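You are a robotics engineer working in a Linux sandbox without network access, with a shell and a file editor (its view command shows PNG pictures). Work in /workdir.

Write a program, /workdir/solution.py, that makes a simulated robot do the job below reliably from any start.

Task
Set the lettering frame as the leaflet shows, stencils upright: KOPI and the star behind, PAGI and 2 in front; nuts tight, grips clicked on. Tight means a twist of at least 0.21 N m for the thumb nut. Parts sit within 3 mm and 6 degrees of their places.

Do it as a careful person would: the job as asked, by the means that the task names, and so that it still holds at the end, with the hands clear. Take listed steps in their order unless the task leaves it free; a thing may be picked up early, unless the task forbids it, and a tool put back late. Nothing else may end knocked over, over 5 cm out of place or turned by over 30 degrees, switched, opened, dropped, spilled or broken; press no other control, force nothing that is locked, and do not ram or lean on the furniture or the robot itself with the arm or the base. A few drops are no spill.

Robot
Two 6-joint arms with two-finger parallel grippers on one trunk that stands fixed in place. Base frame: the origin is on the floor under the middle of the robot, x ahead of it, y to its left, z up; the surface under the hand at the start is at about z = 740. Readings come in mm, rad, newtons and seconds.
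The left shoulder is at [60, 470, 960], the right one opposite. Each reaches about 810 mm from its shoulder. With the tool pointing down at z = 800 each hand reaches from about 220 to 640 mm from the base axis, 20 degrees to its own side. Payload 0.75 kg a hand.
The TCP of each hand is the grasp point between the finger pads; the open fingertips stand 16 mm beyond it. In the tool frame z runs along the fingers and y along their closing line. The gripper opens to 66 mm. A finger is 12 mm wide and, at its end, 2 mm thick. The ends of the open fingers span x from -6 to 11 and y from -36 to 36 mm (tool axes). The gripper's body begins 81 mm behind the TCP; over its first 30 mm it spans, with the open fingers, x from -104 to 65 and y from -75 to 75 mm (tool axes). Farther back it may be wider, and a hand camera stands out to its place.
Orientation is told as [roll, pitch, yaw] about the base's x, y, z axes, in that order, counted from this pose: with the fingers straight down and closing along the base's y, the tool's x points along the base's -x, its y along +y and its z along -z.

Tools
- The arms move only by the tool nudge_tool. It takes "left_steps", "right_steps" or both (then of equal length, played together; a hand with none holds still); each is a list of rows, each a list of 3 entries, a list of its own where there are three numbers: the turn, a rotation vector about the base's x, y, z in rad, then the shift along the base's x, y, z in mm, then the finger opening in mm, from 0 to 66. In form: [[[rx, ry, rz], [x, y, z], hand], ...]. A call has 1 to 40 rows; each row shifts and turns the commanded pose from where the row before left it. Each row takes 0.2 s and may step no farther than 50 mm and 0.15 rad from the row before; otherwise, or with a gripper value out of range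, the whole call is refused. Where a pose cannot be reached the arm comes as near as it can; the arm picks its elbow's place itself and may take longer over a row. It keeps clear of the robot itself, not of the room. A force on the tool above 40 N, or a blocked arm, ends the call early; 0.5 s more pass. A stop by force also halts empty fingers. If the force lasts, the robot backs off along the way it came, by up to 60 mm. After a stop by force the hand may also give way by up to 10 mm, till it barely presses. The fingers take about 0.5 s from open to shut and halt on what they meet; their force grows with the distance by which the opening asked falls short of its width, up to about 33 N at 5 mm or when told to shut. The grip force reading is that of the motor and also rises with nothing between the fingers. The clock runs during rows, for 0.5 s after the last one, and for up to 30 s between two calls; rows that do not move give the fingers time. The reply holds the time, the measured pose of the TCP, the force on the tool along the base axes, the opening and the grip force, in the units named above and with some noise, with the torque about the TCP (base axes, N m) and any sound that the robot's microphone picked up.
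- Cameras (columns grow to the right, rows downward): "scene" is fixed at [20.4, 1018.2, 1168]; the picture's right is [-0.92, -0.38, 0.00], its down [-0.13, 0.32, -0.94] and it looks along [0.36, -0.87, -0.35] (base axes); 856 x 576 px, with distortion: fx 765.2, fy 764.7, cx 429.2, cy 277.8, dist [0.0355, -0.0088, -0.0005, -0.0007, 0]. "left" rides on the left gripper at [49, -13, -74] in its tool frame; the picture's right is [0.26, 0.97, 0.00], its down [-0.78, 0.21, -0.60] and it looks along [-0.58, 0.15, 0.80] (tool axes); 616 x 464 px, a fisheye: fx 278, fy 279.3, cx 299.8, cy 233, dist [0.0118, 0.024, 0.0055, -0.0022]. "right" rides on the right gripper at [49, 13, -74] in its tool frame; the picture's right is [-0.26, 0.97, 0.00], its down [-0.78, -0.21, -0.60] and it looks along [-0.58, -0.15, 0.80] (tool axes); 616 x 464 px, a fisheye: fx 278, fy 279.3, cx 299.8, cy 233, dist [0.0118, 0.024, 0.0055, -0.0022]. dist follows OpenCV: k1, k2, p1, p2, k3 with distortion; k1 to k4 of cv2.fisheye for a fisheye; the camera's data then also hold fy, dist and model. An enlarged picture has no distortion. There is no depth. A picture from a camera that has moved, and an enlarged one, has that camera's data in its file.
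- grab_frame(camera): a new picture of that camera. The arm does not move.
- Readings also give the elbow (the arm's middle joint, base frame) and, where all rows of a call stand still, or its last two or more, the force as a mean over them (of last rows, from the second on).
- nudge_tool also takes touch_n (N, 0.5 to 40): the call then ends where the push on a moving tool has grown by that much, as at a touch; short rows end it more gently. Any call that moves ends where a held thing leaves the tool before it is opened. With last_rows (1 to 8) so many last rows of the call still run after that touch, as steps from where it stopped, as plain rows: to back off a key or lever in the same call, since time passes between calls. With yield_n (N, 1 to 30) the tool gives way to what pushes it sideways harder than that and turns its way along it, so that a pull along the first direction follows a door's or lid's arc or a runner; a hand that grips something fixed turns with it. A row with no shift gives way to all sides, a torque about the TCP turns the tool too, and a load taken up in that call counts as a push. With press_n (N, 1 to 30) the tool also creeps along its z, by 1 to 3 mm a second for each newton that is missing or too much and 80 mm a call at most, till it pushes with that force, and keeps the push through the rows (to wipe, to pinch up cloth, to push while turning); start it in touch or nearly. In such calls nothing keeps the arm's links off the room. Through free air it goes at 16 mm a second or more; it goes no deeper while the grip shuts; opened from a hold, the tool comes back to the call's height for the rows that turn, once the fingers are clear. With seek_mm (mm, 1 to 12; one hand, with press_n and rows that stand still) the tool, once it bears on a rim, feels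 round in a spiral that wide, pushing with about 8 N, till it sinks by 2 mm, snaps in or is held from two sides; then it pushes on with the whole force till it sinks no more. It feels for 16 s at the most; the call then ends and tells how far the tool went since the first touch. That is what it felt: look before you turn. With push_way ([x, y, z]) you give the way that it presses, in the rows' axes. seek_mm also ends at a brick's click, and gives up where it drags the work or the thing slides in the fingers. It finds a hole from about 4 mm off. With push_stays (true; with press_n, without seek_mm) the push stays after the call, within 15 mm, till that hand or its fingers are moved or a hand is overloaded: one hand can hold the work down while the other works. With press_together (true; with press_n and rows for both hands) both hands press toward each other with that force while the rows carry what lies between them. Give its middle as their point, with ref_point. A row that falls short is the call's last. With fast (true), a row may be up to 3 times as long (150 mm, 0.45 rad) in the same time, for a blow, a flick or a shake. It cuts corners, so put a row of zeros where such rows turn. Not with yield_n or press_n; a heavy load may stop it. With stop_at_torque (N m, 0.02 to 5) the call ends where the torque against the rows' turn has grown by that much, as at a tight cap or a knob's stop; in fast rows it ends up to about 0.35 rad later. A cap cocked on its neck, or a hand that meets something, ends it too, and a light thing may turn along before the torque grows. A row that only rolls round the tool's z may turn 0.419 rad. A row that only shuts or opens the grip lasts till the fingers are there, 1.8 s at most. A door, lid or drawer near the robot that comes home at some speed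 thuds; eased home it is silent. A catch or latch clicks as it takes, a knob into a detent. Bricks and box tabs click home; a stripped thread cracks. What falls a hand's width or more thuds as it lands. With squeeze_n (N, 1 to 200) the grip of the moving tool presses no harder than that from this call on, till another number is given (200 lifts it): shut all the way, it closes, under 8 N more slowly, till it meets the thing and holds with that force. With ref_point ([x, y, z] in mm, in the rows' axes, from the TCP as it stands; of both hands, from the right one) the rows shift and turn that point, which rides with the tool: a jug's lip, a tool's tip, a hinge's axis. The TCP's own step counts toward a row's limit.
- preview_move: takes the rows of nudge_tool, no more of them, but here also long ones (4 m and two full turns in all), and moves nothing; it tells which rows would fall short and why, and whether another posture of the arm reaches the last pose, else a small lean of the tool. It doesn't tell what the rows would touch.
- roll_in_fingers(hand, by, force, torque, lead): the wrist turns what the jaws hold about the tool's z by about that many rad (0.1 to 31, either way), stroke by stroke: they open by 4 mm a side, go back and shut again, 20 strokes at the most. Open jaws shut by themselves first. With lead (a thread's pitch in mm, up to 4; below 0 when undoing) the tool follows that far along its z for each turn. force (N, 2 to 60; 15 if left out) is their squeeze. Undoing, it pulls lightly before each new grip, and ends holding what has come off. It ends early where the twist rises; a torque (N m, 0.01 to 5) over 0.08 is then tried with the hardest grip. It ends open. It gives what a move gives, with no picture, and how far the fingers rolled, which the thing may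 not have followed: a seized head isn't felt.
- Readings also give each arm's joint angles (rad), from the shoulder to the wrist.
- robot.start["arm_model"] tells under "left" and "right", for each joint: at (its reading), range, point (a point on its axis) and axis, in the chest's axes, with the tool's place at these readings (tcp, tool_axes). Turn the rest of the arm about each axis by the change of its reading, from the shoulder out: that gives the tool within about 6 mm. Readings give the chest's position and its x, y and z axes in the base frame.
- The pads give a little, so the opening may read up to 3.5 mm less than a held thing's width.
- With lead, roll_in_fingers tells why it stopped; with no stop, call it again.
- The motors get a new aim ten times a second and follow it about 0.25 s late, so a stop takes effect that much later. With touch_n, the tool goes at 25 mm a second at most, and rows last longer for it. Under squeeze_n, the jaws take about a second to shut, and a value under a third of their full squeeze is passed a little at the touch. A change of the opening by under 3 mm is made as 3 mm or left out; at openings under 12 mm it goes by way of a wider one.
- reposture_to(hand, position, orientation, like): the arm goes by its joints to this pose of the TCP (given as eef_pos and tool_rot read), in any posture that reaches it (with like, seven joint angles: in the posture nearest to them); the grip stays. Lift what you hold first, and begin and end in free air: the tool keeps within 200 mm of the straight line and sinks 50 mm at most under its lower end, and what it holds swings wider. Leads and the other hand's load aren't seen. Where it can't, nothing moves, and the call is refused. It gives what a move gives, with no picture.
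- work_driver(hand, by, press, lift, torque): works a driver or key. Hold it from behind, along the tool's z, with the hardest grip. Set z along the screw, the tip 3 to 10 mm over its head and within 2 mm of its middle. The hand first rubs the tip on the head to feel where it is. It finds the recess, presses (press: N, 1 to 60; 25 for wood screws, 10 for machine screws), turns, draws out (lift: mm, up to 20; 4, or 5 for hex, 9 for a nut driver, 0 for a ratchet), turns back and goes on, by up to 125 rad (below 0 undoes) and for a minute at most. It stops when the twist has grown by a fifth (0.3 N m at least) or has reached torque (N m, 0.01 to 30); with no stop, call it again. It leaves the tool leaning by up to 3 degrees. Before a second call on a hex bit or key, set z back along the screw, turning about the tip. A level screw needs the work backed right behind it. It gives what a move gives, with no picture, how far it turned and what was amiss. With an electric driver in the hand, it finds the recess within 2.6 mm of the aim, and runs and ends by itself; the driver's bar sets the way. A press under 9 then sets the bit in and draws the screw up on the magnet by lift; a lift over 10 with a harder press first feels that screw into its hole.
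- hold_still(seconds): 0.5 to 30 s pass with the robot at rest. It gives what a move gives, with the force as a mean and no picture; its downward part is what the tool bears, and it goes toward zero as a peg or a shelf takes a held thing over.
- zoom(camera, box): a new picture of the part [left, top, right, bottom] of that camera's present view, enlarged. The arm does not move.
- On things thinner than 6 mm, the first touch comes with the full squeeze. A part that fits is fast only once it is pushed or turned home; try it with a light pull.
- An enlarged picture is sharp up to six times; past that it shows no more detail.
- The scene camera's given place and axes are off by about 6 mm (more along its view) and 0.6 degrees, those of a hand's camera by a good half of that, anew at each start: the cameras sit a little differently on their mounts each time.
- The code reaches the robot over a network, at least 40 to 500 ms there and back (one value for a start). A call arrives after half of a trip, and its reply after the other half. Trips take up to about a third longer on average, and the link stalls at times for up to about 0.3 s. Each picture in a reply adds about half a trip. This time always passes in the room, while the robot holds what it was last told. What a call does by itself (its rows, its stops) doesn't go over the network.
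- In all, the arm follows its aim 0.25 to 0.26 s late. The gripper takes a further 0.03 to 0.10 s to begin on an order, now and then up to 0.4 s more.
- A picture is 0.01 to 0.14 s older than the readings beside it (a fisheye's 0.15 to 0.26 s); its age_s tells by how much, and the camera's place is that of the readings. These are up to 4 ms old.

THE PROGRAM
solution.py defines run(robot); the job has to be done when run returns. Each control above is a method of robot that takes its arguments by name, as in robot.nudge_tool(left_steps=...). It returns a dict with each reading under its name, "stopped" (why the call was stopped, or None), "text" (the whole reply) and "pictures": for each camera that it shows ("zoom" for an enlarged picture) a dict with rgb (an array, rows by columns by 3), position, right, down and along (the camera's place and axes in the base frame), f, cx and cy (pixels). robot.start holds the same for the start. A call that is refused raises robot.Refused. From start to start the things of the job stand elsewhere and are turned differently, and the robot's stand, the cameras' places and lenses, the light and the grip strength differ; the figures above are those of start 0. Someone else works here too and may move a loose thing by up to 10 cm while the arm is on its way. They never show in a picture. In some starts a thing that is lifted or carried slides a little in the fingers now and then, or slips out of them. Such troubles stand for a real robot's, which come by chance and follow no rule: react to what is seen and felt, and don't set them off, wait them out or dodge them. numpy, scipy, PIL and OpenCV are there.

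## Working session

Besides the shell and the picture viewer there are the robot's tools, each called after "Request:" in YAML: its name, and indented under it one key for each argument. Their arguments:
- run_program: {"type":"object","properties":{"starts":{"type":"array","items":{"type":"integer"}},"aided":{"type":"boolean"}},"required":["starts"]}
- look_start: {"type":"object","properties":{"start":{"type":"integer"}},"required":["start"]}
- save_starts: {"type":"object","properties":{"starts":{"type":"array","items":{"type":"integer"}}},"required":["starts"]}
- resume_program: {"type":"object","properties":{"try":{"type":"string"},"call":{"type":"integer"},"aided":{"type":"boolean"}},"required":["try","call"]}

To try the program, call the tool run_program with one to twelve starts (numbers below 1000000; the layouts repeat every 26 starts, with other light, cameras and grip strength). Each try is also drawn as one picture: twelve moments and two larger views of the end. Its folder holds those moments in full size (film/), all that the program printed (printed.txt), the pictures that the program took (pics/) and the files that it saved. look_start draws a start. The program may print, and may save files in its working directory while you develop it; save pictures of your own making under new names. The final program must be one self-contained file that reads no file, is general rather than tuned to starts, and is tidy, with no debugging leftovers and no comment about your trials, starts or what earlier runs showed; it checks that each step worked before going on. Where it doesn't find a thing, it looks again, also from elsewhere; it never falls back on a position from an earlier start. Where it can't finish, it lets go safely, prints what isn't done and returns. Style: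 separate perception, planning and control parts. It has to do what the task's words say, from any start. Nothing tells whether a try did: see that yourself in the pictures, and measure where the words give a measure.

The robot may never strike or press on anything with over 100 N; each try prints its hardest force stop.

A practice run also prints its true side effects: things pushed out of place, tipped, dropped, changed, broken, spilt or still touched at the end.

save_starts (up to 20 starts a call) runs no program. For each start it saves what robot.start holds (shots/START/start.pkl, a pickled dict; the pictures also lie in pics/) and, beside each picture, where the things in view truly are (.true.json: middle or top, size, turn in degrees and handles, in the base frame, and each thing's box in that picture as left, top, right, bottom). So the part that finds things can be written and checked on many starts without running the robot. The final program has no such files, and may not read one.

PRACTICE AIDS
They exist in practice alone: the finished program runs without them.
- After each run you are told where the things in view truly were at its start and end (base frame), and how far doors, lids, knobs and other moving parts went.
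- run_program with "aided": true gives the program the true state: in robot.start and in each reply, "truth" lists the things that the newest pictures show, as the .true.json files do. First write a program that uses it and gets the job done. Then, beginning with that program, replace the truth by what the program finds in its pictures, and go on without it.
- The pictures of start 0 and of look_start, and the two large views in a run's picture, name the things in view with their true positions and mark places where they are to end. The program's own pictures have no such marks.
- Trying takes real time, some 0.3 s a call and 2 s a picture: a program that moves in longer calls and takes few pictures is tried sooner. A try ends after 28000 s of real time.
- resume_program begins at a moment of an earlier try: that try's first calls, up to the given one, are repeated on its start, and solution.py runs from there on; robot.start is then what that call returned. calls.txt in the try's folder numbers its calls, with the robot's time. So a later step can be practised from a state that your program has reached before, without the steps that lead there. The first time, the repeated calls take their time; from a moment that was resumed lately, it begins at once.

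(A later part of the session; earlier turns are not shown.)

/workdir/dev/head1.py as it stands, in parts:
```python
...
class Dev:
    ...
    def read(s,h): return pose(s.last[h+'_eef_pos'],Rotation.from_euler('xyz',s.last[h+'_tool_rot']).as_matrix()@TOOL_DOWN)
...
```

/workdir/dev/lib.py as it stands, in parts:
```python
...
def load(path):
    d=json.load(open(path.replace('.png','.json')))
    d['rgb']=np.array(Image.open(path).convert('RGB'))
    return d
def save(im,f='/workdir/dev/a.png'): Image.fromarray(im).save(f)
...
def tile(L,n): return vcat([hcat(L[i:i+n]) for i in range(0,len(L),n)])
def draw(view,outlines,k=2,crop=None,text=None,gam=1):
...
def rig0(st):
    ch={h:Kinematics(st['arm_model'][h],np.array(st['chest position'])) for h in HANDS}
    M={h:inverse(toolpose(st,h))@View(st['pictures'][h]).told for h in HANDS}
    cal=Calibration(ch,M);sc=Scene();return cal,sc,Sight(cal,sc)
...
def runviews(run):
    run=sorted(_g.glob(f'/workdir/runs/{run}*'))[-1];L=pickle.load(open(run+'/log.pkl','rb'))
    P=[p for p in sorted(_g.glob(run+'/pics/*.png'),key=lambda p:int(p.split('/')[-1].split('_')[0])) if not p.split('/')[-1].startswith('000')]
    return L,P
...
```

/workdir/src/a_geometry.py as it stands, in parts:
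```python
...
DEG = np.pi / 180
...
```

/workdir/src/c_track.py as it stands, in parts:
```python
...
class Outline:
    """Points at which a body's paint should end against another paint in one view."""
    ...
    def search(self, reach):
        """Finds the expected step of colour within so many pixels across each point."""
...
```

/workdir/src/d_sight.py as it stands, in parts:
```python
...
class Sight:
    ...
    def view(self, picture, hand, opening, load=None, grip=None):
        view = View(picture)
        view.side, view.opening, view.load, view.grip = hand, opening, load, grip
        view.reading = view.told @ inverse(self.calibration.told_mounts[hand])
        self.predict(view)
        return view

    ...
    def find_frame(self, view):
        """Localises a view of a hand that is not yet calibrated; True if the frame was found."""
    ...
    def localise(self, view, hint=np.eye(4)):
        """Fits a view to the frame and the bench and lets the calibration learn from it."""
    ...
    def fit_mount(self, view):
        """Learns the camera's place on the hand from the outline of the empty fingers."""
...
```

```bash
cd /workdir && cat src/h_arm.py src/i_work.py src/j_job.py; cat dev/lib.py dev/tail.py dev/exp3.py dev/mk.sh dev/show.py
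```

```text
# =====================================================================================
# Control: the arms
# =====================================================================================

OPEN = 66.0
JOINT_FRICTION = np.array([3, 12, 4, 4, 2, 3]) * 1e-3     # how far a joint trails for its friction, roughly
JOINT_JITTER = np.array([1.3, 4, 6, 3, 5, 3]) * 1e-3


class Link:
    """The calls to the robot, and its newest readings."""

    def __init__(self, robot):
        self.robot, self.readings = robot, robot.start

    def call(self, name, **arguments):
        self.readings = getattr(self.robot, name)(**arguments)
        return self.readings

    def pose(self, side):
        angles = Rotation.from_euler("xyz", self.readings[side + "_tool_rot"])
        return pose(self.readings[side + "_eef_pos"], angles.as_matrix() @ TOOL_DOWN)

    def picture(self, side):
        return self.robot.grab_frame(camera=side)["pictures"][side]


class Lag:
    """Learns how far each joint trails its aim: a slowly changing part, and friction against its last turn."""

    def __init__(self):
        self.state = np.c_[np.zeros(6), JOINT_FRICTION]
        self.covariance = np.array([np.diag([0.015, 0.3 * friction]) ** 2 for friction in JOINT_FRICTION])
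        self.way = np.zeros(6)

    def expect(self, step):
        """The lag after the joints have turned by this step."""
        self.way = np.clip(self.way + step / 0.004, -1, 1)
        self.forget(0.006 * np.sqrt(norm(step)))
        return self.state[:, 0] + self.state[:, 1] * self.way

    def forget(self, spread_added):
        self.covariance[:, 0, 0] += spread_added ** 2

    def learn(self, lag):
        slopes = np.c_[np.ones(6), self.way]
        shared = np.einsum("jab,jb->ja", self.covariance, slopes)
        gain = shared / ((shared * slopes).sum(1) + JOINT_JITTER ** 2)[:, None]
        self.state += gain * (lag - (self.state * slopes).sum(1))[:, None]
        self.covariance -= gain[:, :, None] * shared[:, None, :]


def paced(poses, shift, angle):
    """Poses along a path, evenly spaced and no farther apart than this, easing in and out."""
    steps = [gap(b, a) for a, b in zip(poses, poses[1:])]
    marks = np.r_[0, np.cumsum([max(norm(s[:3]) / shift, norm(s[3:]) / angle, 1e-6) for s in steps])]
    count = int(marks[-1]) + 1
    weights = np.r_[0.5, np.ones(count - 1), 0.5] if count > 2 else np.ones(count)
    spaced = []
    for mark in np.cumsum(weights) / weights.sum() * marks[-1]:
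        k = min(np.searchsorted(marks, mark), len(steps)) - 1
        spaced.append(moved(poses[k], steps[k] * min((mark - marks[k]) / (marks[k + 1] - marks[k]), 1)))
    return spaced


class Arm:
    """Moves one hand to true poses; its joints are soft, so it aims past them by what it trails."""

    def __init__(self, link, calibration, side):
        self.link, self.calibration, self.side = link, calibration, side
        self.chain, self.lag = calibration.chains[side], Lag()
        self.aim, self.asked = link.pose(side), OPEN
        self.load, self.grip = None, None       # the part in the fingers, and the tool's pose in its axes

    @property
    def reading(self):
        return self.link.pose(self.side)

    @property
    def tool(self):
        return self.calibration.tool(self.side, self.reading)

    @property
    def opening(self):
        return self.link.readings[self.side + "_opening"]

    @property
    def force(self):
        return np.array(self.link.readings[self.side + "_contact_force"])

    def send(self, aims, openings, **options):
        """Plays the aims as rows; returns why the robot stopped early, or None."""
        rows = []
        for aim, opening in zip(aims, openings):
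            step = gap(aim, self.aim)
            count = int(max(norm(step[:3]) / 49, norm(step[3:]) / 0.148)) + 1
            rows += [[(step[3:] / count).tolist(), (step[:3] / count).tolist(), float(opening)]] * count
            self.aim, self.asked = aim, opening
        for first in range(0, len(rows), 40):
            stopped = self.link.call("nudge_tool", **{self.side + "_steps": rows[first:first + 40]}, **options)["stopped"]
            ALOG.append(dict(side=self.side,aim=self.aim,reading=self.reading,way=self.lag.way.copy(),state=self.lag.state.copy(),force=self.force,moment=self.link.readings[self.side+'_moment'],opening=self.opening,stopped=stopped,t=self.link.readings['time'],n=len(rows),load=self.load is not None,learn=False)) #DEV
            if stopped:
                print('stopped:',stopped) #DEV
                self.lose_aim()
                return stopped
        return None

    def lose_aim(self):
        """After the robot has changed its aim by itself."""
        self.aim = self.reading
        self.lag.forget(0.015)

    def aims(self, tools):
        """What to command so that the tool goes through these poses."""
        aims, before = [], self.chain.solve(self.reading)
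        for tool in tools:
            reading = self.calibration.reading(self.side, tool)
            q = self.chain.solve(reading)
            aims.append(moved(reading, self.chain.forward(q)[1] @ self.lag.expect(q - before)))
            before = q
        return aims

    def follow(self, tools, opening=None, speed=40, free=True, **options):
        """Goes through the poses; free tells that the hand will touch nothing."""
        aims = self.aims(paced([self.tool] + list(tools), speed, min(speed / 250, 0.14)))
        stopped = self.send(aims, [self.asked if opening is None else opening] * len(aims), **options)
        if free and not stopped:
            jacobian = self.chain.forward(self.chain.solve(self.reading))[1]
            self.lag.learn(np.linalg.solve(jacobian, gap(self.aim, self.reading)))
            ALOG[-1]['learn']=True;ALOG[-1]['err']=gap(self.tool,tools[-1]) #DEV
        return stopped

    def settle(self, tool, side=1.0, height=2.0, angle=1.0 * DEG, tries=8):
        """Goes to a pose close by and corrects itself till it is this near; returns the miss that is left."""
        for attempt in range(tries):
            miss = gap(self.tool, tool)
            if max(norm(miss[:2]) / side, abs(miss[2]) / height, norm(miss[3:]) / angle) < 1 + 0.1 * attempt:
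                break
            self.follow([tool], speed=12)
        return gap(self.tool, tool)

    def fingers(self, opening, **options):
        return self.send([self.aim], [opening], **options)
ALOG=[] #DEV


# =====================================================================================
# Control: looking, picking and placing
# =====================================================================================

class Trouble(Exception):
    """A step did not work."""


class Bench:
    """The robot's two hands at the bench, with what it knows of the scene."""

    def __init__(self, robot):
        self.link, start = Link(robot), robot.start
        chains = {side: Kinematics(start["arm_model"][side], np.array(start["chest position"])) for side in HANDS}
        mounts = {side: inverse(self.link.pose(side)) @ View(start["pictures"][side]).told for side in HANDS}
        self.calibration, self.scene = Calibration(chains, mounts), Scene()
        self.sight = Sight(self.calibration, self.scene)
        self.arms = {side: Arm(self.link, self.calibration, side) for side in HANDS}
        self.views, self.ground = [], None

    def reach(self, arm):
        return Reach(self.calibration, arm.side)

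    def room(self):
        return Room(self.scene)

    def heights(self, points):
        return self.ground[map_cells(points)]

    # ---------------------------------------------------------------- moving

    def travel(self, arm, tool, opening=None, headroom=14):
        """Takes a hand, and what it holds, to a pose over everything on the way; the other hand makes room."""
        for other in self.arms.values():
            if other is not arm:
                self.park(other)
        self.glide(arm, tool, opening, headroom)

    def glide(self, arm, tool, opening, headroom):
        points = np.vstack(hand_skin(max(arm.asked, opening or 0)))
        if arm.load:
            points = np.r_[points, apply(inverse(arm.grip), PART_SKINS[arm.load.shape])]
        if arm.follow(route(arm.chain, self.room(), arm.tool, tool, points, headroom), opening):
            raise Trouble("the hand was stopped on its way")

    def park(self, arm):
        home = pose((300, arm.chain.shoulder[1] * 0.9, 960), tool_axes(0))
        if norm(arm.tool[:3, 3] - home[:3, 3]) > 40:
            self.glide(arm, home, OPEN, 40)

    # ---------------------------------------------------------------- seeing

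    def picture(self, arm):
        """A new view from a hand's camera, placed against the frame."""
        view = self.sight.view(self.link.picture(arm.side), arm.side, arm.opening, arm.load, arm.grip)
        if not arm.load and arm.opening > 45:
            self.sight.fit_mount(view)
        view.placed = self.sight.localise(view) if arm.side in self.sight.calibrated else self.sight.find_frame(view)
        VLOG.append(view);view.frame=self.scene.frame.T.copy();say('[%d]'%(len(VLOG)-1),arm.side,'ok' if view.placed else 'NOT PLACED',round(view.share,2),view.count,round(view.chi),view.step[:3],view.step[3:]/DEG) if not view.placed or view.chi>20 else 0;view.t=self.link.readings['time'];view.parts=[(b.name,b.T.copy()) for b in self.scene.parts] #DEV
        self.views = self.views[-29:] + [view]
        return view

    def look(self, arm, point, distance, direction=-Z, yaw=None, headroom=14):
        """A view of a point, or None if this hand can't get one."""
        tool = lookout(self.reach(arm), self.room(), self.calibration.mount(arm.side), point, distance, direction, yaw)
        if tool is None:
            return None
        self.travel(arm, tool, OPEN, headroom)
        return self.picture(arm)

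    def refit(self, part, views):
        """Fits a resting part to new views; True if they show it there."""
        probe = Body(part.shape, part.T)
        tilt = 0.7 * DEG if abs(part.T[2, 2]) > 0.995 else 4 * DEG
        with self.scene.without(part):
            merit = refit(probe, views, self.scene, spread((2.5, 2.5, 0.7), (tilt, tilt, 5 * DEG)))
        part.merit=merit #DEV
        if merit > 0.5:
            part.T = probe.T
        return merit > 0.5

    # ---------------------------------------------------------------- picking and placing

    def pick(self, part, hop):
        arm, opening = self.arms[hop.side], min(hop.width + FINGER_ROOM + 5, OPEN)
        grip = inverse(part.T) @ hop.pick
        way_up = unit(Z - hop.pick[2, 1] * hop.pick[:3, 1])
        self.travel(arm, moved(hop.pick, 40 * way_up), opening)
        before=part.T.copy() #DEV
        seen = self.refit(part, [self.picture(arm)])
        say('pick',part.name,hop.side,hop.width,angs(hop.pick),'seen',round(part.merit,2),gap(part.T,before)[:3]) #DEV
        if not seen:
            raise Trouble("the part is not where it was")
        tool = part.T @ grip
        arm.settle(moved(tool, 16 * way_up), 2.0, 5.0, 2 * DEG)
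        miss = arm.settle(tool, 1.3, 1.7, 1.5 * DEG)
        grip = inverse(part.T) @ arm.tool
        arm.fingers(0)
        say('  miss',miss[:3],miss[3:]/DEG,'opening',arm.opening,'shift',gap(inverse(part.T)@arm.tool,grip)[:3]) #DEV
        if not -4.5 < arm.opening - hop.width < 3:
            arm.fingers(opening)
            arm.follow([moved(tool, 40 * way_up)])
            raise Trouble("the fingers did not close on the part")
        arm.load, arm.grip = part, centred(inverse(part.T) @ arm.tool, hop.grip if part.shape in (STENCIL, PLATE) else inverse(part.T) @ tool)
        self.scene.parts.remove(part)
        arm.follow([moved(tool, 25 * Z)], speed=20)

    def check_grip(self, arm):
        """Looks at how the part sits in the fingers."""
        view = self.picture(arm)
        before=arm.grip #DEV
        arm.grip, merit = self.sight.fit_grip(view, arm.load, arm.grip)
        d=gap(inverse(arm.grip),inverse(before));say('  grip',round(merit,2),d[:3],d[3:]/DEG,'view',view.placed,round(view.share,2),view.count,view.step[:3]) #DEV

    def release(self, arm, width, rise=35):
        part = arm.load
        part.T, arm.load = arm.tool @ inverse(arm.grip), None
        self.scene.parts.append(part)
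        arm.fingers(min(width + FINGER_ROOM - 1, OPEN))
        arm.follow([moved(arm.tool, rise * Z)], speed=20)

    def place(self, hop, target):
        arm = self.arms[hop.side]
        self.travel(arm, moved(target @ arm.grip, 22 * Z))
        self.check_grip(arm)
        miss = arm.settle(moved(target @ arm.grip, 10 * Z), 0.9, 3.0, 1.0 * DEG)
        arm.follow([moved(target @ arm.grip, -2 * Z)], speed=5, free=False)
        m=gap(arm.tool,target@arm.grip);say('  place',angs(hop.place),'hover miss',miss[:3],'end miss',m[:3],m[3:]/DEG,arm.force) #DEV
        self.release(arm, hop.width)
def say(*a): #DEV
    with np.printoptions(precision=1,suppress=True,linewidth=200): SAID.append(' '.join(str(x) for x in a)) #DEV
def angs(T): return (tool_angles(T)/DEG).round().astype(int) #DEV
SAID=[];VLOG=[] #DEV


# =====================================================================================
# The job
# =====================================================================================

ROWS = {ROW_X: "KOPI*", -ROW_X: "PAGI2"}
STOCK = "".join(ROWS.values()) + "R7"
# What each hand looks at first: a place in the frame's axes, from how far, which way, and the tool's yaw.
FRAME_LOOKS = {"left": [((0, 0), 230, (0.5, -0.3, -1), None), ((-30, 60), 170, (0.8, -0.8, -1), None)],
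               "right": [((-40, -60), 250, (0.4, 0.5, -1), None), ((-50, -120), 170, (0.8, 0.8, -1), None)]}
BENCH_LOOKS = {"left": [(-170, -20), (-170, 130), (-170, 290), (-10, 320)],
               "right": [(-170, -110), (-150, -270), (-150, -390), (-30, -330), (80, -270), (80, -390)]}


class Job(Bench):
    def on_frame(self, x, y, z=0.0):
        return self.scene.frame.T @ pose((x, y, z))

    def survey(self):
        start = self.link.robot.start
        for side in HANDS:
            view = self.sight.view(start["pictures"][side], side, self.arms[side].opening)
            self.sight.fit_mount(view)
            if side == "left" and not self.sight.find_frame(view):
                raise Trouble("the frame was not found")
        for side in HANDS:
            arm = self.arms[side]
            for place, distance, direction, yaw in FRAME_LOOKS[side]:
                self.look(arm, self.on_frame(*place, 8)[:3, 3], distance, direction, yaw, 50)
                self.views[-1].against_frame = inverse(self.scene.frame.T) @ self.views[-1].T
            for place in BENCH_LOOKS[side]:
                self.look(arm, self.on_frame(*place, 8)[:3, 3], 200, -Z, 0, 50)
                self.views[-1].against_frame = inverse(self.scene.frame.T) @ self.views[-1].T
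        self.calibration.fix_frame()
        for view in self.views:
            if view.placed:
                view.T = self.scene.frame.T @ view.against_frame
            else:
                self.sight.predict(view)
        self.ground = np.minimum(self.room().heights, BOARD_Z + FRAME_TOP)
        stencils = find_parts(STENCIL, len(STOCK), self.views, self.scene, self.heights)
        misfits = np.array([sign_misfits(s, nearest_views(self.views, s.at, self.scene, 4)) for s in stencils])
        misfits = misfits[:, [SIGNS.index(sign) for sign in STOCK]]
        for row, column in zip(*linear_sum_assignment(misfits.min(2))):
            stencil = stencils[row]
            stencil.name = STOCK[column]
            if misfits[row, column].argmin() if stencil.name not in "IO" else abs(yaw_of(stencil.T)) > np.pi / 2:
                stencil.T = stencil.T @ flat_pose(0, 0, 0, np.pi)
        plate = find_plate(self.views, self.scene)
        if plate:
            self.scene.parts.append(plate)
        for shape, count, name in ((KNOB, 2, "grip"), (NUT, 4, "nut")):
            for part in find_parts(shape, count, self.views, self.scene, self.heights):
                part.name = name
        say('survey',[p.name for p in self.scene.parts],[int(v.placed) for v in self.views]) #DEV

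    def bring(self, part, goals, turns=(0,)):
        """Moves a part on till a hand holds it in a grip that reaches a goal; returns that last hop."""
        for _ in range(4):
            with self.scene.without(part):
                hop = Planner(part, self.room(), [self.reach(arm) for arm in self.arms.values()]).plan(goals, turns)
            if hop is None:
                raise Trouble("no grip reaches")
            self.pick(part, hop)
            if hop.last:
                return hop
            self.place(hop, hop.place @ inverse(hop.grip))
            ok=self.refit(part, [self.picture(self.arms[hop.side])])
            say('  lies',ok,round(part.merit,2),gap(part.T,hop.place @ inverse(hop.grip))[:3]) #DEV

    def set_stencil(self, sign, pocket):
        part = min((p for p in self.scene.parts if p.name == sign and not getattr(p,'set',0)), key=lambda p: norm(p.at - pocket[:3, 3]))
        hop = self.bring(part, [(moved(pocket, Z * rise), cost) for rise, cost in ((2, 0), (5, 0.5), (8, 1.3))])
        self.place(hop, hop.place @ inverse(hop.grip))
        part.T, part.set = pocket, True
        ok=self.refit(part, [self.picture(self.arms[hop.side])])
        m=gap(part.T,pocket);say('  seated',ok,round(part.merit,2),m[:3],m[3:]/DEG,'t',self.link.readings['time']) #DEV
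import sys,glob,json,pickle,time
from PIL import Image
for f in sorted(glob.glob('/workdir/src/*.py')):
    exec(compile(open(f).read(),f,'exec'))
np.set_printoptions(precision=2,suppress=True,linewidth=170)
def load(path):
    d=json.load(open(path.replace('.png','.json')))
    d['rgb']=np.array(Image.open(path).convert('RGB'))
    return d
def save(im,f='/workdir/dev/a.png'): Image.fromarray(im).save(f)
def hcat(L):
    h=max(a.shape[0] for a in L);return np.hstack([np.pad(a,((0,h-a.shape[0]),(0,0),(0,0))) for a in L])
def vcat(L):
    w=max(a.shape[1] for a in L);return np.vstack([np.pad(a,((0,0),(0,w-a.shape[1]),(0,0))) for a in L])
def tile(L,n): return vcat([hcat(L[i:i+n]) for i in range(0,len(L),n)])
def draw(view,outlines,k=2,crop=None,text=None,gam=1):
    im=cv2.resize(view.rgb,None,fx=k,fy=k,interpolation=cv2.INTER_CUBIC)
    if gam!=1: im=(255*(im/255.)**gam).astype(np.uint8)
    for o in outlines:
        if o.view is not view or not len(o): continue
        for p,f,m in zip(o.pixels(),o.found,o.misses()):
            q=(p+.5)*k-.5
            cv2.circle(im,(int(q[0]*16),int(q[1]*16)),16,(0,255,0) if f and abs(m)<1.3 else (255,0,255) if f else (255,255,0),-1,cv2.LINE_AA,4)
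    if crop: im=np.ascontiguousarray(im[int(max(0,crop[1])*k):int(crop[3]*k),int(max(0,crop[0])*k):int(crop[2]*k)])
    if text: cv2.putText(im,text,(3,14),0,.5,(255,255,0))
    return im
def mount(h):
    s=1 if h=='right' else -1
    R=np.array([[-.26*s,.97,0],[-.78,-.21*s,-.6],[-.58,-.15*s,.8]]).T
    u,_,v=np.linalg.svd(R);return pose((49,13*s,-74),u@v)
DOWN0=np.diag([-1.,1,-1])
def toolpose(r,h): return pose(r[h+'_eef_pos'],Rotation.from_euler('xyz',r[h+'_tool_rot']).as_matrix()@DOWN0)
OFF={0:(0,0),1:(0,0),2:(-50,0),3:(0,50),4:(100,-100),5:(100,-50),6:(0,0),7:(50,-50),8:(0,-50),9:(0,-100),10:(0,50),11:(0,-100),12:(50,-50),13:(50,50),14:(50,-50),15:(0,0),16:(0,50),17:(0,-100),18:(0,0),19:(0,-100),20:(0,50),21:(0,0),22:(0,0),23:(0,0),24:(50,-50),25:(50,50)}
def truth0(s):
    T={}
    for c in ['scene','left','right']:
        for t in json.load(open(f'/workdir/shots/{s%26}/pics/000_{c}.true.json'))['things']:
            T[(t['name'],tuple(t['centre']))]=t
    return list(T.values())
def scene0(s,F=(501,160)):
    ox,oy=OFF[s%26]
    T=flat_pose(F[0]+ox,F[1]+oy,752)
    B=[Body(FRAME,T,'frame'),Body(BENCH,T.copy(),'bench'),Body(PLATE,flat_pose(471+ox,485+oy,765,np.pi/2),'plate')]
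    B+=[Body(STENCIL,flat_pose(*t['centre'],np.radians(t['yaw']+90)),t['name']) for t in truth0(s) if 'stencil' in t['name']]
    return B
def rig0(st):
    ch={h:Kinematics(st['arm_model'][h],np.array(st['chest position'])) for h in HANDS}
    M={h:inverse(toolpose(st,h))@View(st['pictures'][h]).told for h in HANDS}
    cal=Calibration(ch,M);sc=Scene();return cal,sc,Sight(cal,sc)
def replay(run):
    L=pickle.load(open(f'runs/{run}/log.pkl','rb'));st=L[0]['start'];cal,sc,si=rig0(st)
    v=si.view(st['pictures']['left'],'left',66);si.fit_mount(v);assert si.find_frame(v)
    si.fit_mount(si.view(st['pictures']['right'],'right',66));V=[]
    for e in L[1:]:
        if 'pic' not in e: continue
        v=si.view(e['pic'],e['h'],e['opening']);si.fit_mount(v);ok=si.find_frame(v) if e['first'] else si.localise(v)
        v.ok=ok;v.rel=inverse(sc.frame.T)@v.T;V.append(v)
    for v in V:
        if v.ok: v.T=sc.frame.T@v.rel
        else: si.predict(v)
    return cal,sc,si,V
import glob as _g
R9=sorted(p.split('/')[-1] for p in _g.glob('/workdir/runs/009_*'))
def fullscene(run):
    cal,sc,si,V=replay(run)
    for n,T in pickle.load(open(f'dev/parts_{run}.pkl','rb')): sc.parts.append(Body({'stencil':STENCIL,'nut':NUT,'grip':KNOB}[n],T,n))
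    return cal,sc,si,V
def angs(T): return (tool_angles(T)/DEG).round().astype(int)
def shape_of(n): return {'nut':NUT,'grip':KNOB,'plate':PLATE}.get(n,STENCIL)
def runviews(run):
    run=sorted(_g.glob(f'/workdir/runs/{run}*'))[-1];L=pickle.load(open(run+'/log.pkl','rb'))
    P=[p for p in sorted(_g.glob(run+'/pics/*.png'),key=lambda p:int(p.split('/')[-1].split('_')[0])) if not p.split('/')[-1].startswith('000')]
    return L,P
def getview(L,P,i):
    d=L['V'][i];v=View(load(P[i+len(P)-len(L['V'])]));v.T=d['T'];v.d=d;v.side=d['side']
    sh=[b.shape for b in hand_bodies(np.eye(4),0)]+([shape_of(d['load'])] if d['load'] else [])
    v.carried=[Body(s,T) for s,T in zip(sh,d['carried'])] if 'carried' in d else hand_bodies(inverse(mount(d['side'])),d['opening'])
    sc=Scene();sc.put_frame(d['frame'] if d.get('frame') is not None else flat_pose(501,160,752));sc.parts=[Body(shape_of(n),T,n) for n,T in d['parts']]
    if d.get('bench') is not None: sc.bench.T=d['bench']
    return v,sc
def show(run,idx,k=1,n=3,f='dev/a.png',over=True,crop=None):
    L,P=runviews(run);ims=[]
    for i in idx:
        v,sc=getview(L,P,i);O=[Outline(v,b,sc.bodies) for b in sc.bodies] if over else []
        if v.d['load'] and over:
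            h=v.hand[-1];v.carried=v.carried[:-1];O.append(Outline(v,h,sc.bodies,behind=METAL))
        for o in O: o.search(3)
        ims.append(draw(v,O,k,crop,f"{i%len(L['V'])} {v.side} t={v.d['t']:.0f} {v.d['placed']} {v.d['share']:.2f} {v.d['count']}",.8))
    save(tile(ims,n),f)
import pickle,traceback,sys
def dump():
    V=[]
    for v in VLOG:
        d={k:getattr(v,k,None) for k in ('T','told','side','opening','grip','t','parts','placed','share','count','step','reading')};d['load']=v.load and v.load.name;d['frame']=getattr(v,'frame',None);d['carried']=[b.T for b in v.carried];d['tag']=getattr(v,'tag','');V.append(d)
    pickle.dump(dict(A=ALOG,V=V),open('log.pkl','wb'));open('said.txt','w').write('\n'.join(SAID)+'\n')
def run(robot):
    j=Job(robot)
    try: main(j)
    except Exception as e:
        say(traceback.format_exc()[-900:]);print('FAILED',repr(e))
    dump()
def main(j):
    j.survey()
    for x,row in ROWS.items():
        for k,sign in enumerate(row): j.set_stencil(sign,j.on_frame(x,(2-k)*PITCH,14))
    for a in j.arms.values(): j.park(a)
cd /workdir; cat src/*.py dev/tail.py $1 > solution.py; python3 -c "exec(open(\"solution.py\").read())"
exec(open('/workdir/dev/lib.py').read())
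import argparse
p=argparse.ArgumentParser();p.add_argument('run');p.add_argument('idx',type=int,nargs='+');p.add_argument('-k',type=float,default=1);p.add_argument('-n',type=int,default=3);p.add_argument('-f',default='dev/a.png');p.add_argument('-r',action='store_true');p.add_argument('-c',type=int,nargs=4)
a=p.parse_args();show(a.run,a.idx,a.k,a.n,a.f,not a.r,a.c)
```

```bash
cd /workdir && ls runs | tail -30; cat runs/010_start0/said.txt; cat runs/010_start10/said.txt | head -30; python3 dev/show.py 010_start10 0 1 2 3 4 5
```

```text
003_start0
004_start0
005_start4
006_start1
007_start26
007_start4
007_start7
008_start0
008_start7
009_start28
009_start30
009_start36
009_start39
009_start45
009_start46
009_start47
009_start50
010_start0
010_start10
survey ['*', 'I', 'I', '7', 'P', '2', 'K', 'G', 'A', 'O', 'R', 'P', 'plate', 'grip', 'grip', 'nut', 'nut', 'nut', 'nut'] [1, 1, 1, 1, 1, 0, 1, 1, 1, 1, 1, 1, 1, 1]
pick K right 52 [-91 -23   1] seen 0.82 [-0.3 -0.  -0.2]
  miss [0.6 0.4 1.2] [ 0.1 -0.2  0.1] opening 50.8 shift [ 0.5  0.3 -0.3]
  grip 0.81 [ 0.6 -0.   0.6] [ 0.7 -0.7  0.2] view True 0.99 72 [ 0.6 -0.3  1. ]
  place [-90 -22   0] hover miss [-0.1 -0.8 -2.6] end miss [ 0.8 -0.1  0.2] [-0.1  0.2 -0.1] [-5.1 -6.9  5.1]
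  lies True 0.9 [ 0.9 -0.7  0.2]
pick K left 52 [90  0  0] seen 0.85 [-0.  -0.2 -0.6]
  miss [ 0.5  0.  -1.4] [-0.1 -0.2  0.1] opening 50.8 shift [-0.  -0.5  0. ]
  grip 0.58 [-0.  -0.   0.3] [-0.2  1.3  0.1] view True 0.98 124 [ 0.1 -0.8 -0.1]
  place [89  0  0] hover miss [-0.1  1.2 -2.8] end miss [ 1.6 -0.7  2.9] [-0.2 -0.5 -0.2] [ 0.9  0.  10.6]
  seated True 0.76 [-0.4 -0.3 -0.2] [-0.   0.1  0.3] t 97.8
pick O right 40 [ -1 -22   0] seen 0.86 [0.1 0.5 0.3]
  miss [-1.1 -0.8 -0.4] [-0.1  0.3 -0.1] opening 38.8 shift [ 0.4  0.  -0.2]
  grip 0.81 [ 0.1 -0.1 -0. ] [ 0.3 -0.3  0.1] view True 1.0 67 [-0.5 -0.3 -0.4]
  place [-90 -22   0] hover miss [ 0.4 -0.9 -1.9] end miss [-1.  -1.6 -0.3] [-0.3  0.3  0. ] [-3.3 -6.3  5.1]
  lies True 0.91 [-0.7 -1.9 -0. ]
pick O left 52 [0 0 0] seen 0.82 [ 0.6  0.1 -0.5]
  miss [ 0.1  1.4 -1.7] [ 0.1  0.3 -0.1] opening 50.8 shift [0.5 0.3 0. ]
  grip 0.59 [ 0.5 -0.1  0.5] [ 0.3  0.6 -0. ] view True 0.99 147 [ 0.3 -0.2 -0.1]
  place [89  0  0] hover miss [-0.2 -0.4  0.9] end miss [-0.5 -0.4 -1.3] [ 0.1 -0.1  0.1] [ 1.  -0.8  2. ]
  seated True 0.74 [ 0.2  0.1 -0.1] [ 0.1  0.2 -0.4] t 143.1
pick P right 40 [179 -23   0] seen 0.86 [-0.1  0.5 -0.1]
  miss [ 1.2  0.9 -1.2] [ 0.1 -0.3  0.4] opening 39.1 shift [-0.2 -0.4 -0.1]
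  grip 0.84 [-0.2  0.1  0.6] [-0.   0.5  0.7] view True 0.96 67 [-0.4  0.2 -0.4]
  place [-90 -22   0] hover miss [-0.5  0.  -1.8] end miss [ 0.1  1.3 -0.1] [ 0.3 -0.2 -0. ] [-4.8 -6.9  4.9]
  lies True 0.88 [-0.3  1.1 -0.2]
pick P left 52 [-180   -7    0] seen 0.89 [ 1.1 -0.5 -0.3]
  miss [-0.1 -0.6 -0.3] [ 0.   0.2 -0.2] opening 50.8 shift [ 1.1 -0.4 -0.4]
  grip 0.67 [-0.2  0.   0.6] [-0.5 -0.6 -0.9] view True 0.85 127 [-0.5  0.1  0.1]
  place [89 -7  0] hover miss [ 0.4 -0.6 -0.7] end miss [ 0.7 -0.5  0.8] [-0.5 -0.1  0.1] [-6.8  4.   4. ]
  seated True 0.86 [ 1.  -0.4 -0.3] [-0.   0.1  0.1] t 201.8
pick I right 40 [-1  8  0] seen 0.84 [ 0.   0.5 -0.3]
  miss [-0.7 -1.3 -1.6] [-0.2  0.2 -0.1] opening 38.9 shift [-0.1  0.1 -0. ]
  grip 0.8 [0.6 0.1 0.2] [-0.2  0.3 -0.4] view True 0.87 54 [-0.1  0.1  0.2]
  place [68  7  0] hover miss [ 0.5 -0.1  0.4] end miss [-0.2  2.  -0.2] [0.2 0.  0.1] [0.1 0.1 3.3]
  lies True 0.84 [-0.7  1.4  0.1]
pick I left 52 [158 -15   0] seen 0.88 [ 0.   0.3 -0.5]
  miss [0.8 0.2 0.2] [ 0.1  0.1 -0. ] opening 50.8 shift [ 1.4 -0.6 -2.5]
  grip 0.76 [0.1 0.1 1.2] [ 0.2 -0.7  0.3] view True 0.88 125 [-0.6  0.2 -0.1]
  place [ 89 -15   0] hover miss [-0.6 -0.7 -0.9] end miss [ 0.9 -0.6  0.7] [-0.4 -0.3 -0.1] [-7.2  4.9  4.3]
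  seated True 0.85 [ 0.5 -0.8 -0.1] [-0.   0.1  0. ] t 255.6
pick * right 40 [-1  8  1] seen 0.81 [-0.3  0.1  0.1]
  miss [-1.  -0.2 -1.4] [0.  0.  0.1] opening 38.8 shift [0.5 0.2 0. ]
  grip 0.78 [ 0.3 -0.1  0.8] [0.5 0.4 0.1] view True 0.97 57 [-0.2 -0.  -0.2]
  place [68  7  0] hover miss [ 0.2 -0.3 -2. ] end miss [ 0.7 -0.6 -0. ] [ 0.2 -0.3  0.2] [0.7 1.8 5.7]
  lies True 0.85 [ 0.5 -1.2  0.2]
pick * left 52 [158 -15   0] seen 0.89 [-0.3  0.6 -0.7]
  miss [-0.3  0.   1.3] [-0.   0.1  0.2] opening 50.8 shift [ 0.1 -0.6 -1.1]
  grip 0.77 [-0.1  0.1  1.1] [ 0.4 -0.7  0.1] view True 0.97 155 [-0.1  0.2  0.3]
  place [ 89 -15   0] hover miss [-0.2 -0.5 -1.6] end miss [-0.5 -0.1 -2.7] [ 0.  -0.   0.2] [-9.7  5.2  4.7]
  seated True 0.87 [-0.3  0.1 -0.1] [0.  0.1 0.6] t 309.4
pick P left 52 [-91  15   0] seen 0.74 [-0.4  0.5 -0.2]
  miss [-0.4 -0.1 -0.1] [-0.  -0.  -0.1] opening 50.8 shift [-0.5 -0.4 -0.6]
  grip 0.58 [ 0.4 -0.1  0.5] [ 0.3  0.5 -0.1] view True 0.66 91 [-0.6  0.1  0. ]
  place [-91  15   0] hover miss [-0.1 -1.   2.5] end miss [ 1.2  1.  -0.2] [-0.2 -0.3 -0.4] [-1.2  0.   5.8]
  seated True 0.71 [1.  0.8 0.2] [-0.1 -0.  -0.2] t 333.8
pick A right 40 [179   0   0] seen 0.82 [-0.2  0.9 -0. ]
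  miss [-1.  -1.1 -1. ] [-0.1  0.3 -0. ] opening 38.8 shift [ 0.1 -0.2 -0.1]
  grip 0.73 [-0.   0.1 -0.5] [0.5 0.1 0.2] view False 0.75 12 [ 0.  0. -0.]
  place [180   0   0] hover miss [ 0.4 -0.6  0. ] end miss [2.1 1.5 0.3] [ 0.5 -0.3  0.2] [1.9 0.8 5.8]
  lies True 0.84 [1.9 0.9 0.7]
pick A left 52 [ 90 -14   0] seen 0.85 [ 0.1 -0.3 -1.6]
  miss [ 0.8  0.7 -1. ] [ 0.1 -0.1  0.1] opening 50.8 shift [ 0.3  0.2 -1.5]
  grip 0.67 [-1.7  0.1  0.5] [-0.4 -0.2 -0. ] view True 0.8 82 [-0.4  0.   0.2]
  place [ 89 -15   0] hover miss [ 0.2 -0.1 -0.4] end miss [ 0.8 -0.5  1.7] [-0.2 -0.4 -0.3] [-4.3  2.6  7.8]
  seated True 0.62 [-0.4  0.9 -0.2] [-0.1 -0.  -0.7] t 384.4
pick G right 40 [179 -23   0] seen 0.84 [-0.1  0.2 -0.2]
  miss [-0.7 -1.1 -1.1] [-0.3  0.2  0. ] opening 38.8 shift [ 0.3 -0.3  0.1]
  grip 0.81 [-0.  0.  0.] [ 0.7 -0.4  0.1] view False 0.42 26 [-0.1 -0.3 -0. ]
  place [-90 -22   0] hover miss [ 0.7 -0.1 -0.2] end miss [ 0.2 -0.5  0. ] [-0.   0.1 -0. ] [-2.  -4.   4.2]
  lies True 0.89 [ 0.5 -0.9  0.1]
pick G left 52 [0 0 0] seen 0.0 [0. 0. 0.]
Traceback (most recent call last):
  File "solution.py", line 1877, in run
    try: main(j)
         ~~~~^^^
  File "solution.py", line 1884, in main
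    for k,sign in enumerate(row): j.set_stencil(sign,j.on_frame(x,(2-k)*PITCH,14))
                                  ~~~~~~~~~~~~~^^^^^^^^^^^^^^^^^^^^^^^^^^^^^^^^^^^
  File "solution.py", line 1864, in set_stencil
    hop = self.bring(part, [(moved(pocket, Z * rise), cost) for rise, cost in ((2, 0), (5, 0.5), (8, 1.3))])
  File "solution.py", line 1855, in bring
    self.pick(part, hop)
    ~~~~~~~~~^^^^^^^^^^^
  File "solution.py", line 1750, in pick
    raise Trouble("the part is not where it was")
<run_path>.Trouble: the part is not where it was

survey ['I', 'I', '*', '7', 'P', '2', 'A', 'K', 'O', 'R', 'P', 'G', 'grip'] [1, 1, 0, 1, 0, 0, 1, 1, 1, 1, 1, 1, 1, 0]
pick K right 40 [-105  -15    0] seen 0.82 [-1.  -0.8  0.2]
  miss [-0.5 -0.7 -0.3] [-0.   0.2 -0.1] opening 39.0 shift [ 0.2  0.  -0.9]
  grip 0.85 [0.5 0.1 0.1] [0.5 0.1 0.3] view False 0.9 28 [-0.   0.1  0.1]
  place [-90 -15   0] hover miss [-0.2  0.5 -0.2] end miss [2.2 1.3 0.6] [ 0.6 -0.2 -0.3] [2.8 2.7 8.6]
  lies True 0.87 [2.  1.1 1.6]
pick K left 40 [ 90 -15   0] seen 0.29 [0. 0. 0.]
Traceback (most recent call last):
  File "solution.py", line 1877, in run
    try: main(j)
         ~~~~^^^
  File "solution.py", line 1884, in main
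    for k,sign in enumerate(row): j.set_stencil(sign,j.on_frame(x,(2-k)*PITCH,14))
                                  ~~~~~~~~~~~~~^^^^^^^^^^^^^^^^^^^^^^^^^^^^^^^^^^^
  File "solution.py", line 1864, in set_stencil
    hop = self.bring(part, [(moved(pocket, Z * rise), cost) for rise, cost in ((2, 0), (5, 0.5), (8, 1.3))])
  File "solution.py", line 1855, in bring
    self.pick(part, hop)
    ~~~~~~~~~^^^^^^^^^^^
  File "solution.py", line 1750, in pick
    raise Trouble("the part is not where it was")
<run_path>.Trouble: the part is not where it was
```

View /workdir/dev/a.png

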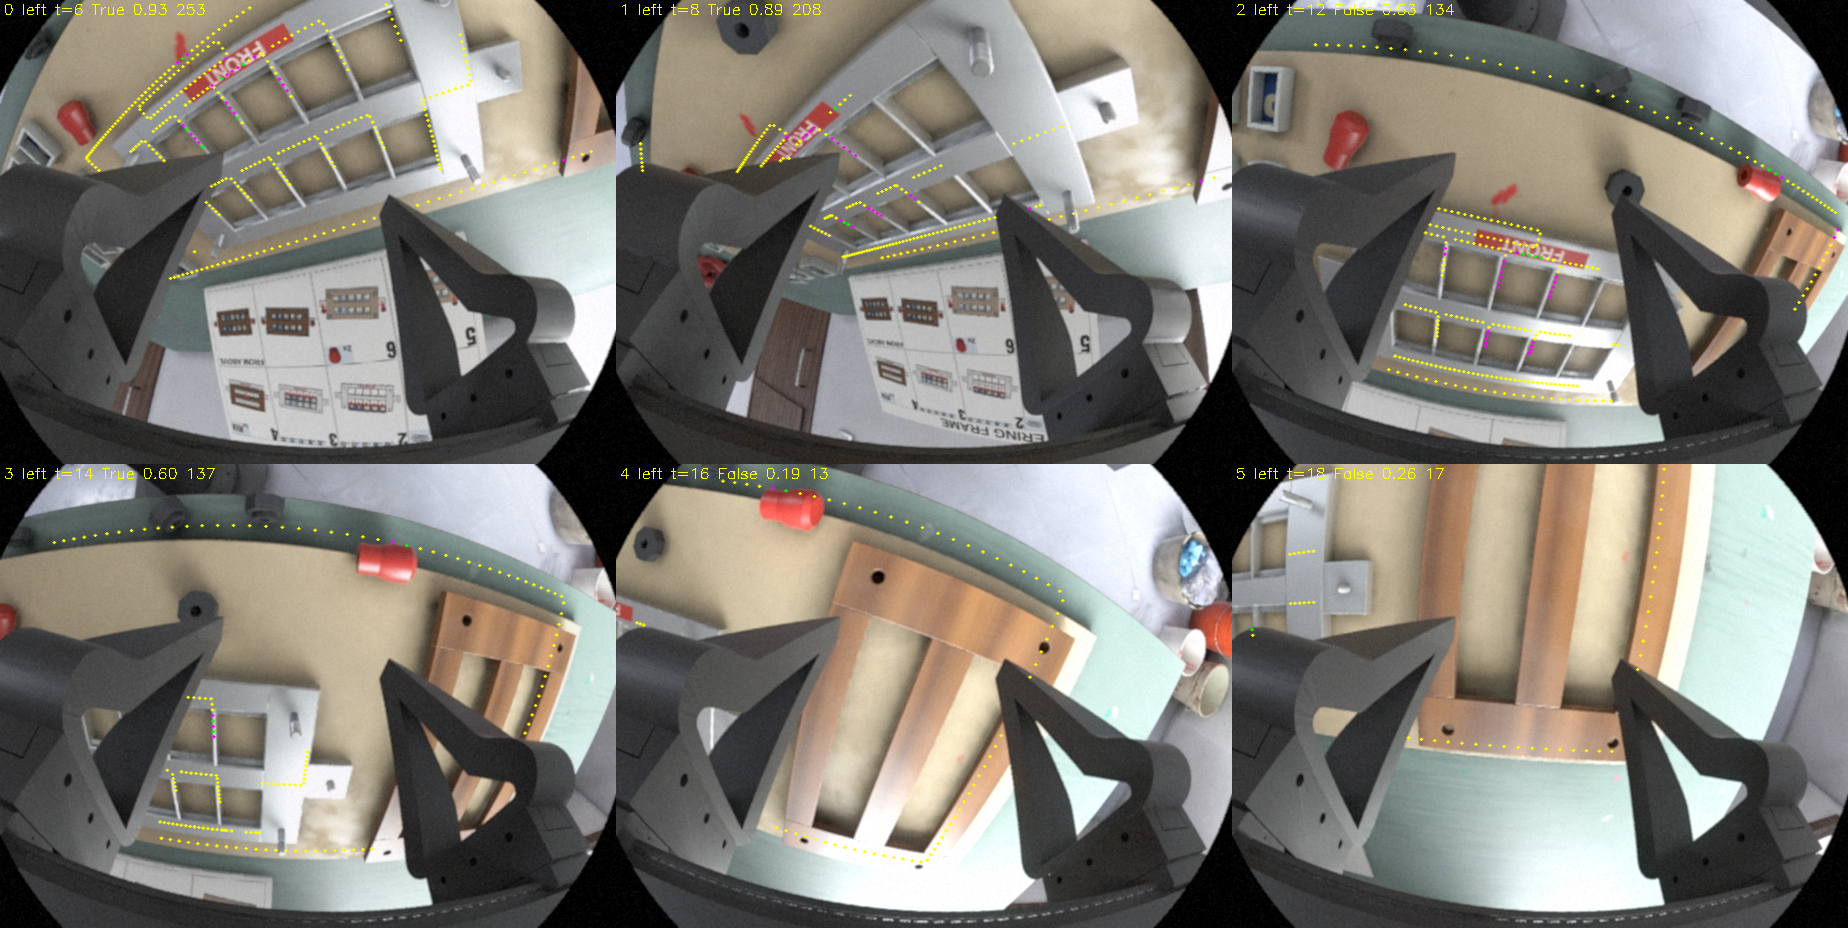

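View /workdir/start0/pics/000_scene.png

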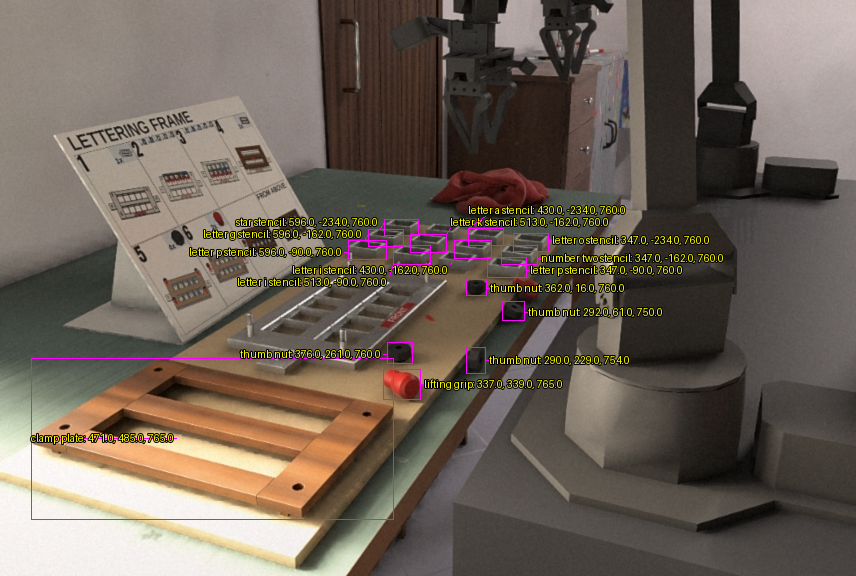

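```bash
cd /workdir && ls runs/010_start10/pics | head -8; cat > dev/t13.py <<'EOF'
exec(open('/workdir/dev/lib.py').read())
run='010_start10';L,P=runviews(run);st=pickle.load(open('shots/10/start.pkl','rb'))
cal,sc,si=rig0(st)
v=si.view(st['pictures']['left'],'left',66);si.fit_mount(v);print(v.mshare,si.find_frame(v),v.share,v.count,cal.state[48:],v.step)
ims=[draw(v,v.outlines,1,None,'start %.2f'%v.share)]
for i in range(5):
    d=L['V'][i];v=si.view(load(P[i+len(P)-len(L['V'])]),'left',d['opening']);si.fit_mount(v);e=v.T.copy();ok=si.localise(v)
    print(i,v.mshare,ok,v.share,v.count,v.chi,v.step[:3],v.step[3:]/DEG,cal.state[48:])
    O=[Outline(v,b,sc.bodies) for b in sc.bodies]
    for o in O:o.search(4)
    ims.append(draw(v,O,1,None,'%d %.2f'%(i,v.share)))
print(cal.state[:24].reshape(-1,6))
save(tile(ims,3))
EOF
python3 dev/t13.py
```

```text
000_left.json
000_left.png
000_right.json
000_right.png
000_scene.json
000_scene.png
004_left.json
004_left.png
[0.9, 0.8032786885245902] True 0.9366197183098591 266 [508.05 225.51  -0.03] [-21.89  -3.65  10.63  -0.02  -0.03   0.03]
0 [0.8833333333333333, 0.7868852459016393] True 0.9372693726937269 254 7.368476154348765 [-2.01 12.02 -3.96] [ 0.09 -0.61 -0.36] [519.93 213.32  -0.05]
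1 [0.9672131147540983, 0.7868852459016393] True 0.8846153846153846 207 24.592040416192074 [0.63 6.03 2.3 ] [1.31 0.78 0.36] [526.92 226.83   0.02]
2 [0.8166666666666667, 0.819672131147541] False 0.5215686274509804 133 8.765315387164922 [ 1.42 -0.53  0.91] [-0.16 -0.33 -0.09] [526.77 226.62   0.02]
3 [0.8666666666666667, 0.6557377049180327] True 0.6026200873362445 138 8.205420768045904 [ 1.36 -1.44  0.55] [-0.31 -0.18 -0.14] [516.76 209.52  -0.02]
4 [0.9666666666666667, 0.819672131147541] False 0.19117647058823528 13 2.3588131602680167 [ 0.16 -0.74 -0.48] [-0.22  0.06 -0.08] [516.63 209.27  -0.02]
[[ 0.01  0.02 -0.03 -0.02 -0.05  0.01]
 [ 0.    0.01  0.02  0.01  0.   -0.  ]
 [-0.73  0.4  14.17  0.    0.   -0.  ]
 [-1.13  2.25  0.02  0.    0.    0.01]]
```

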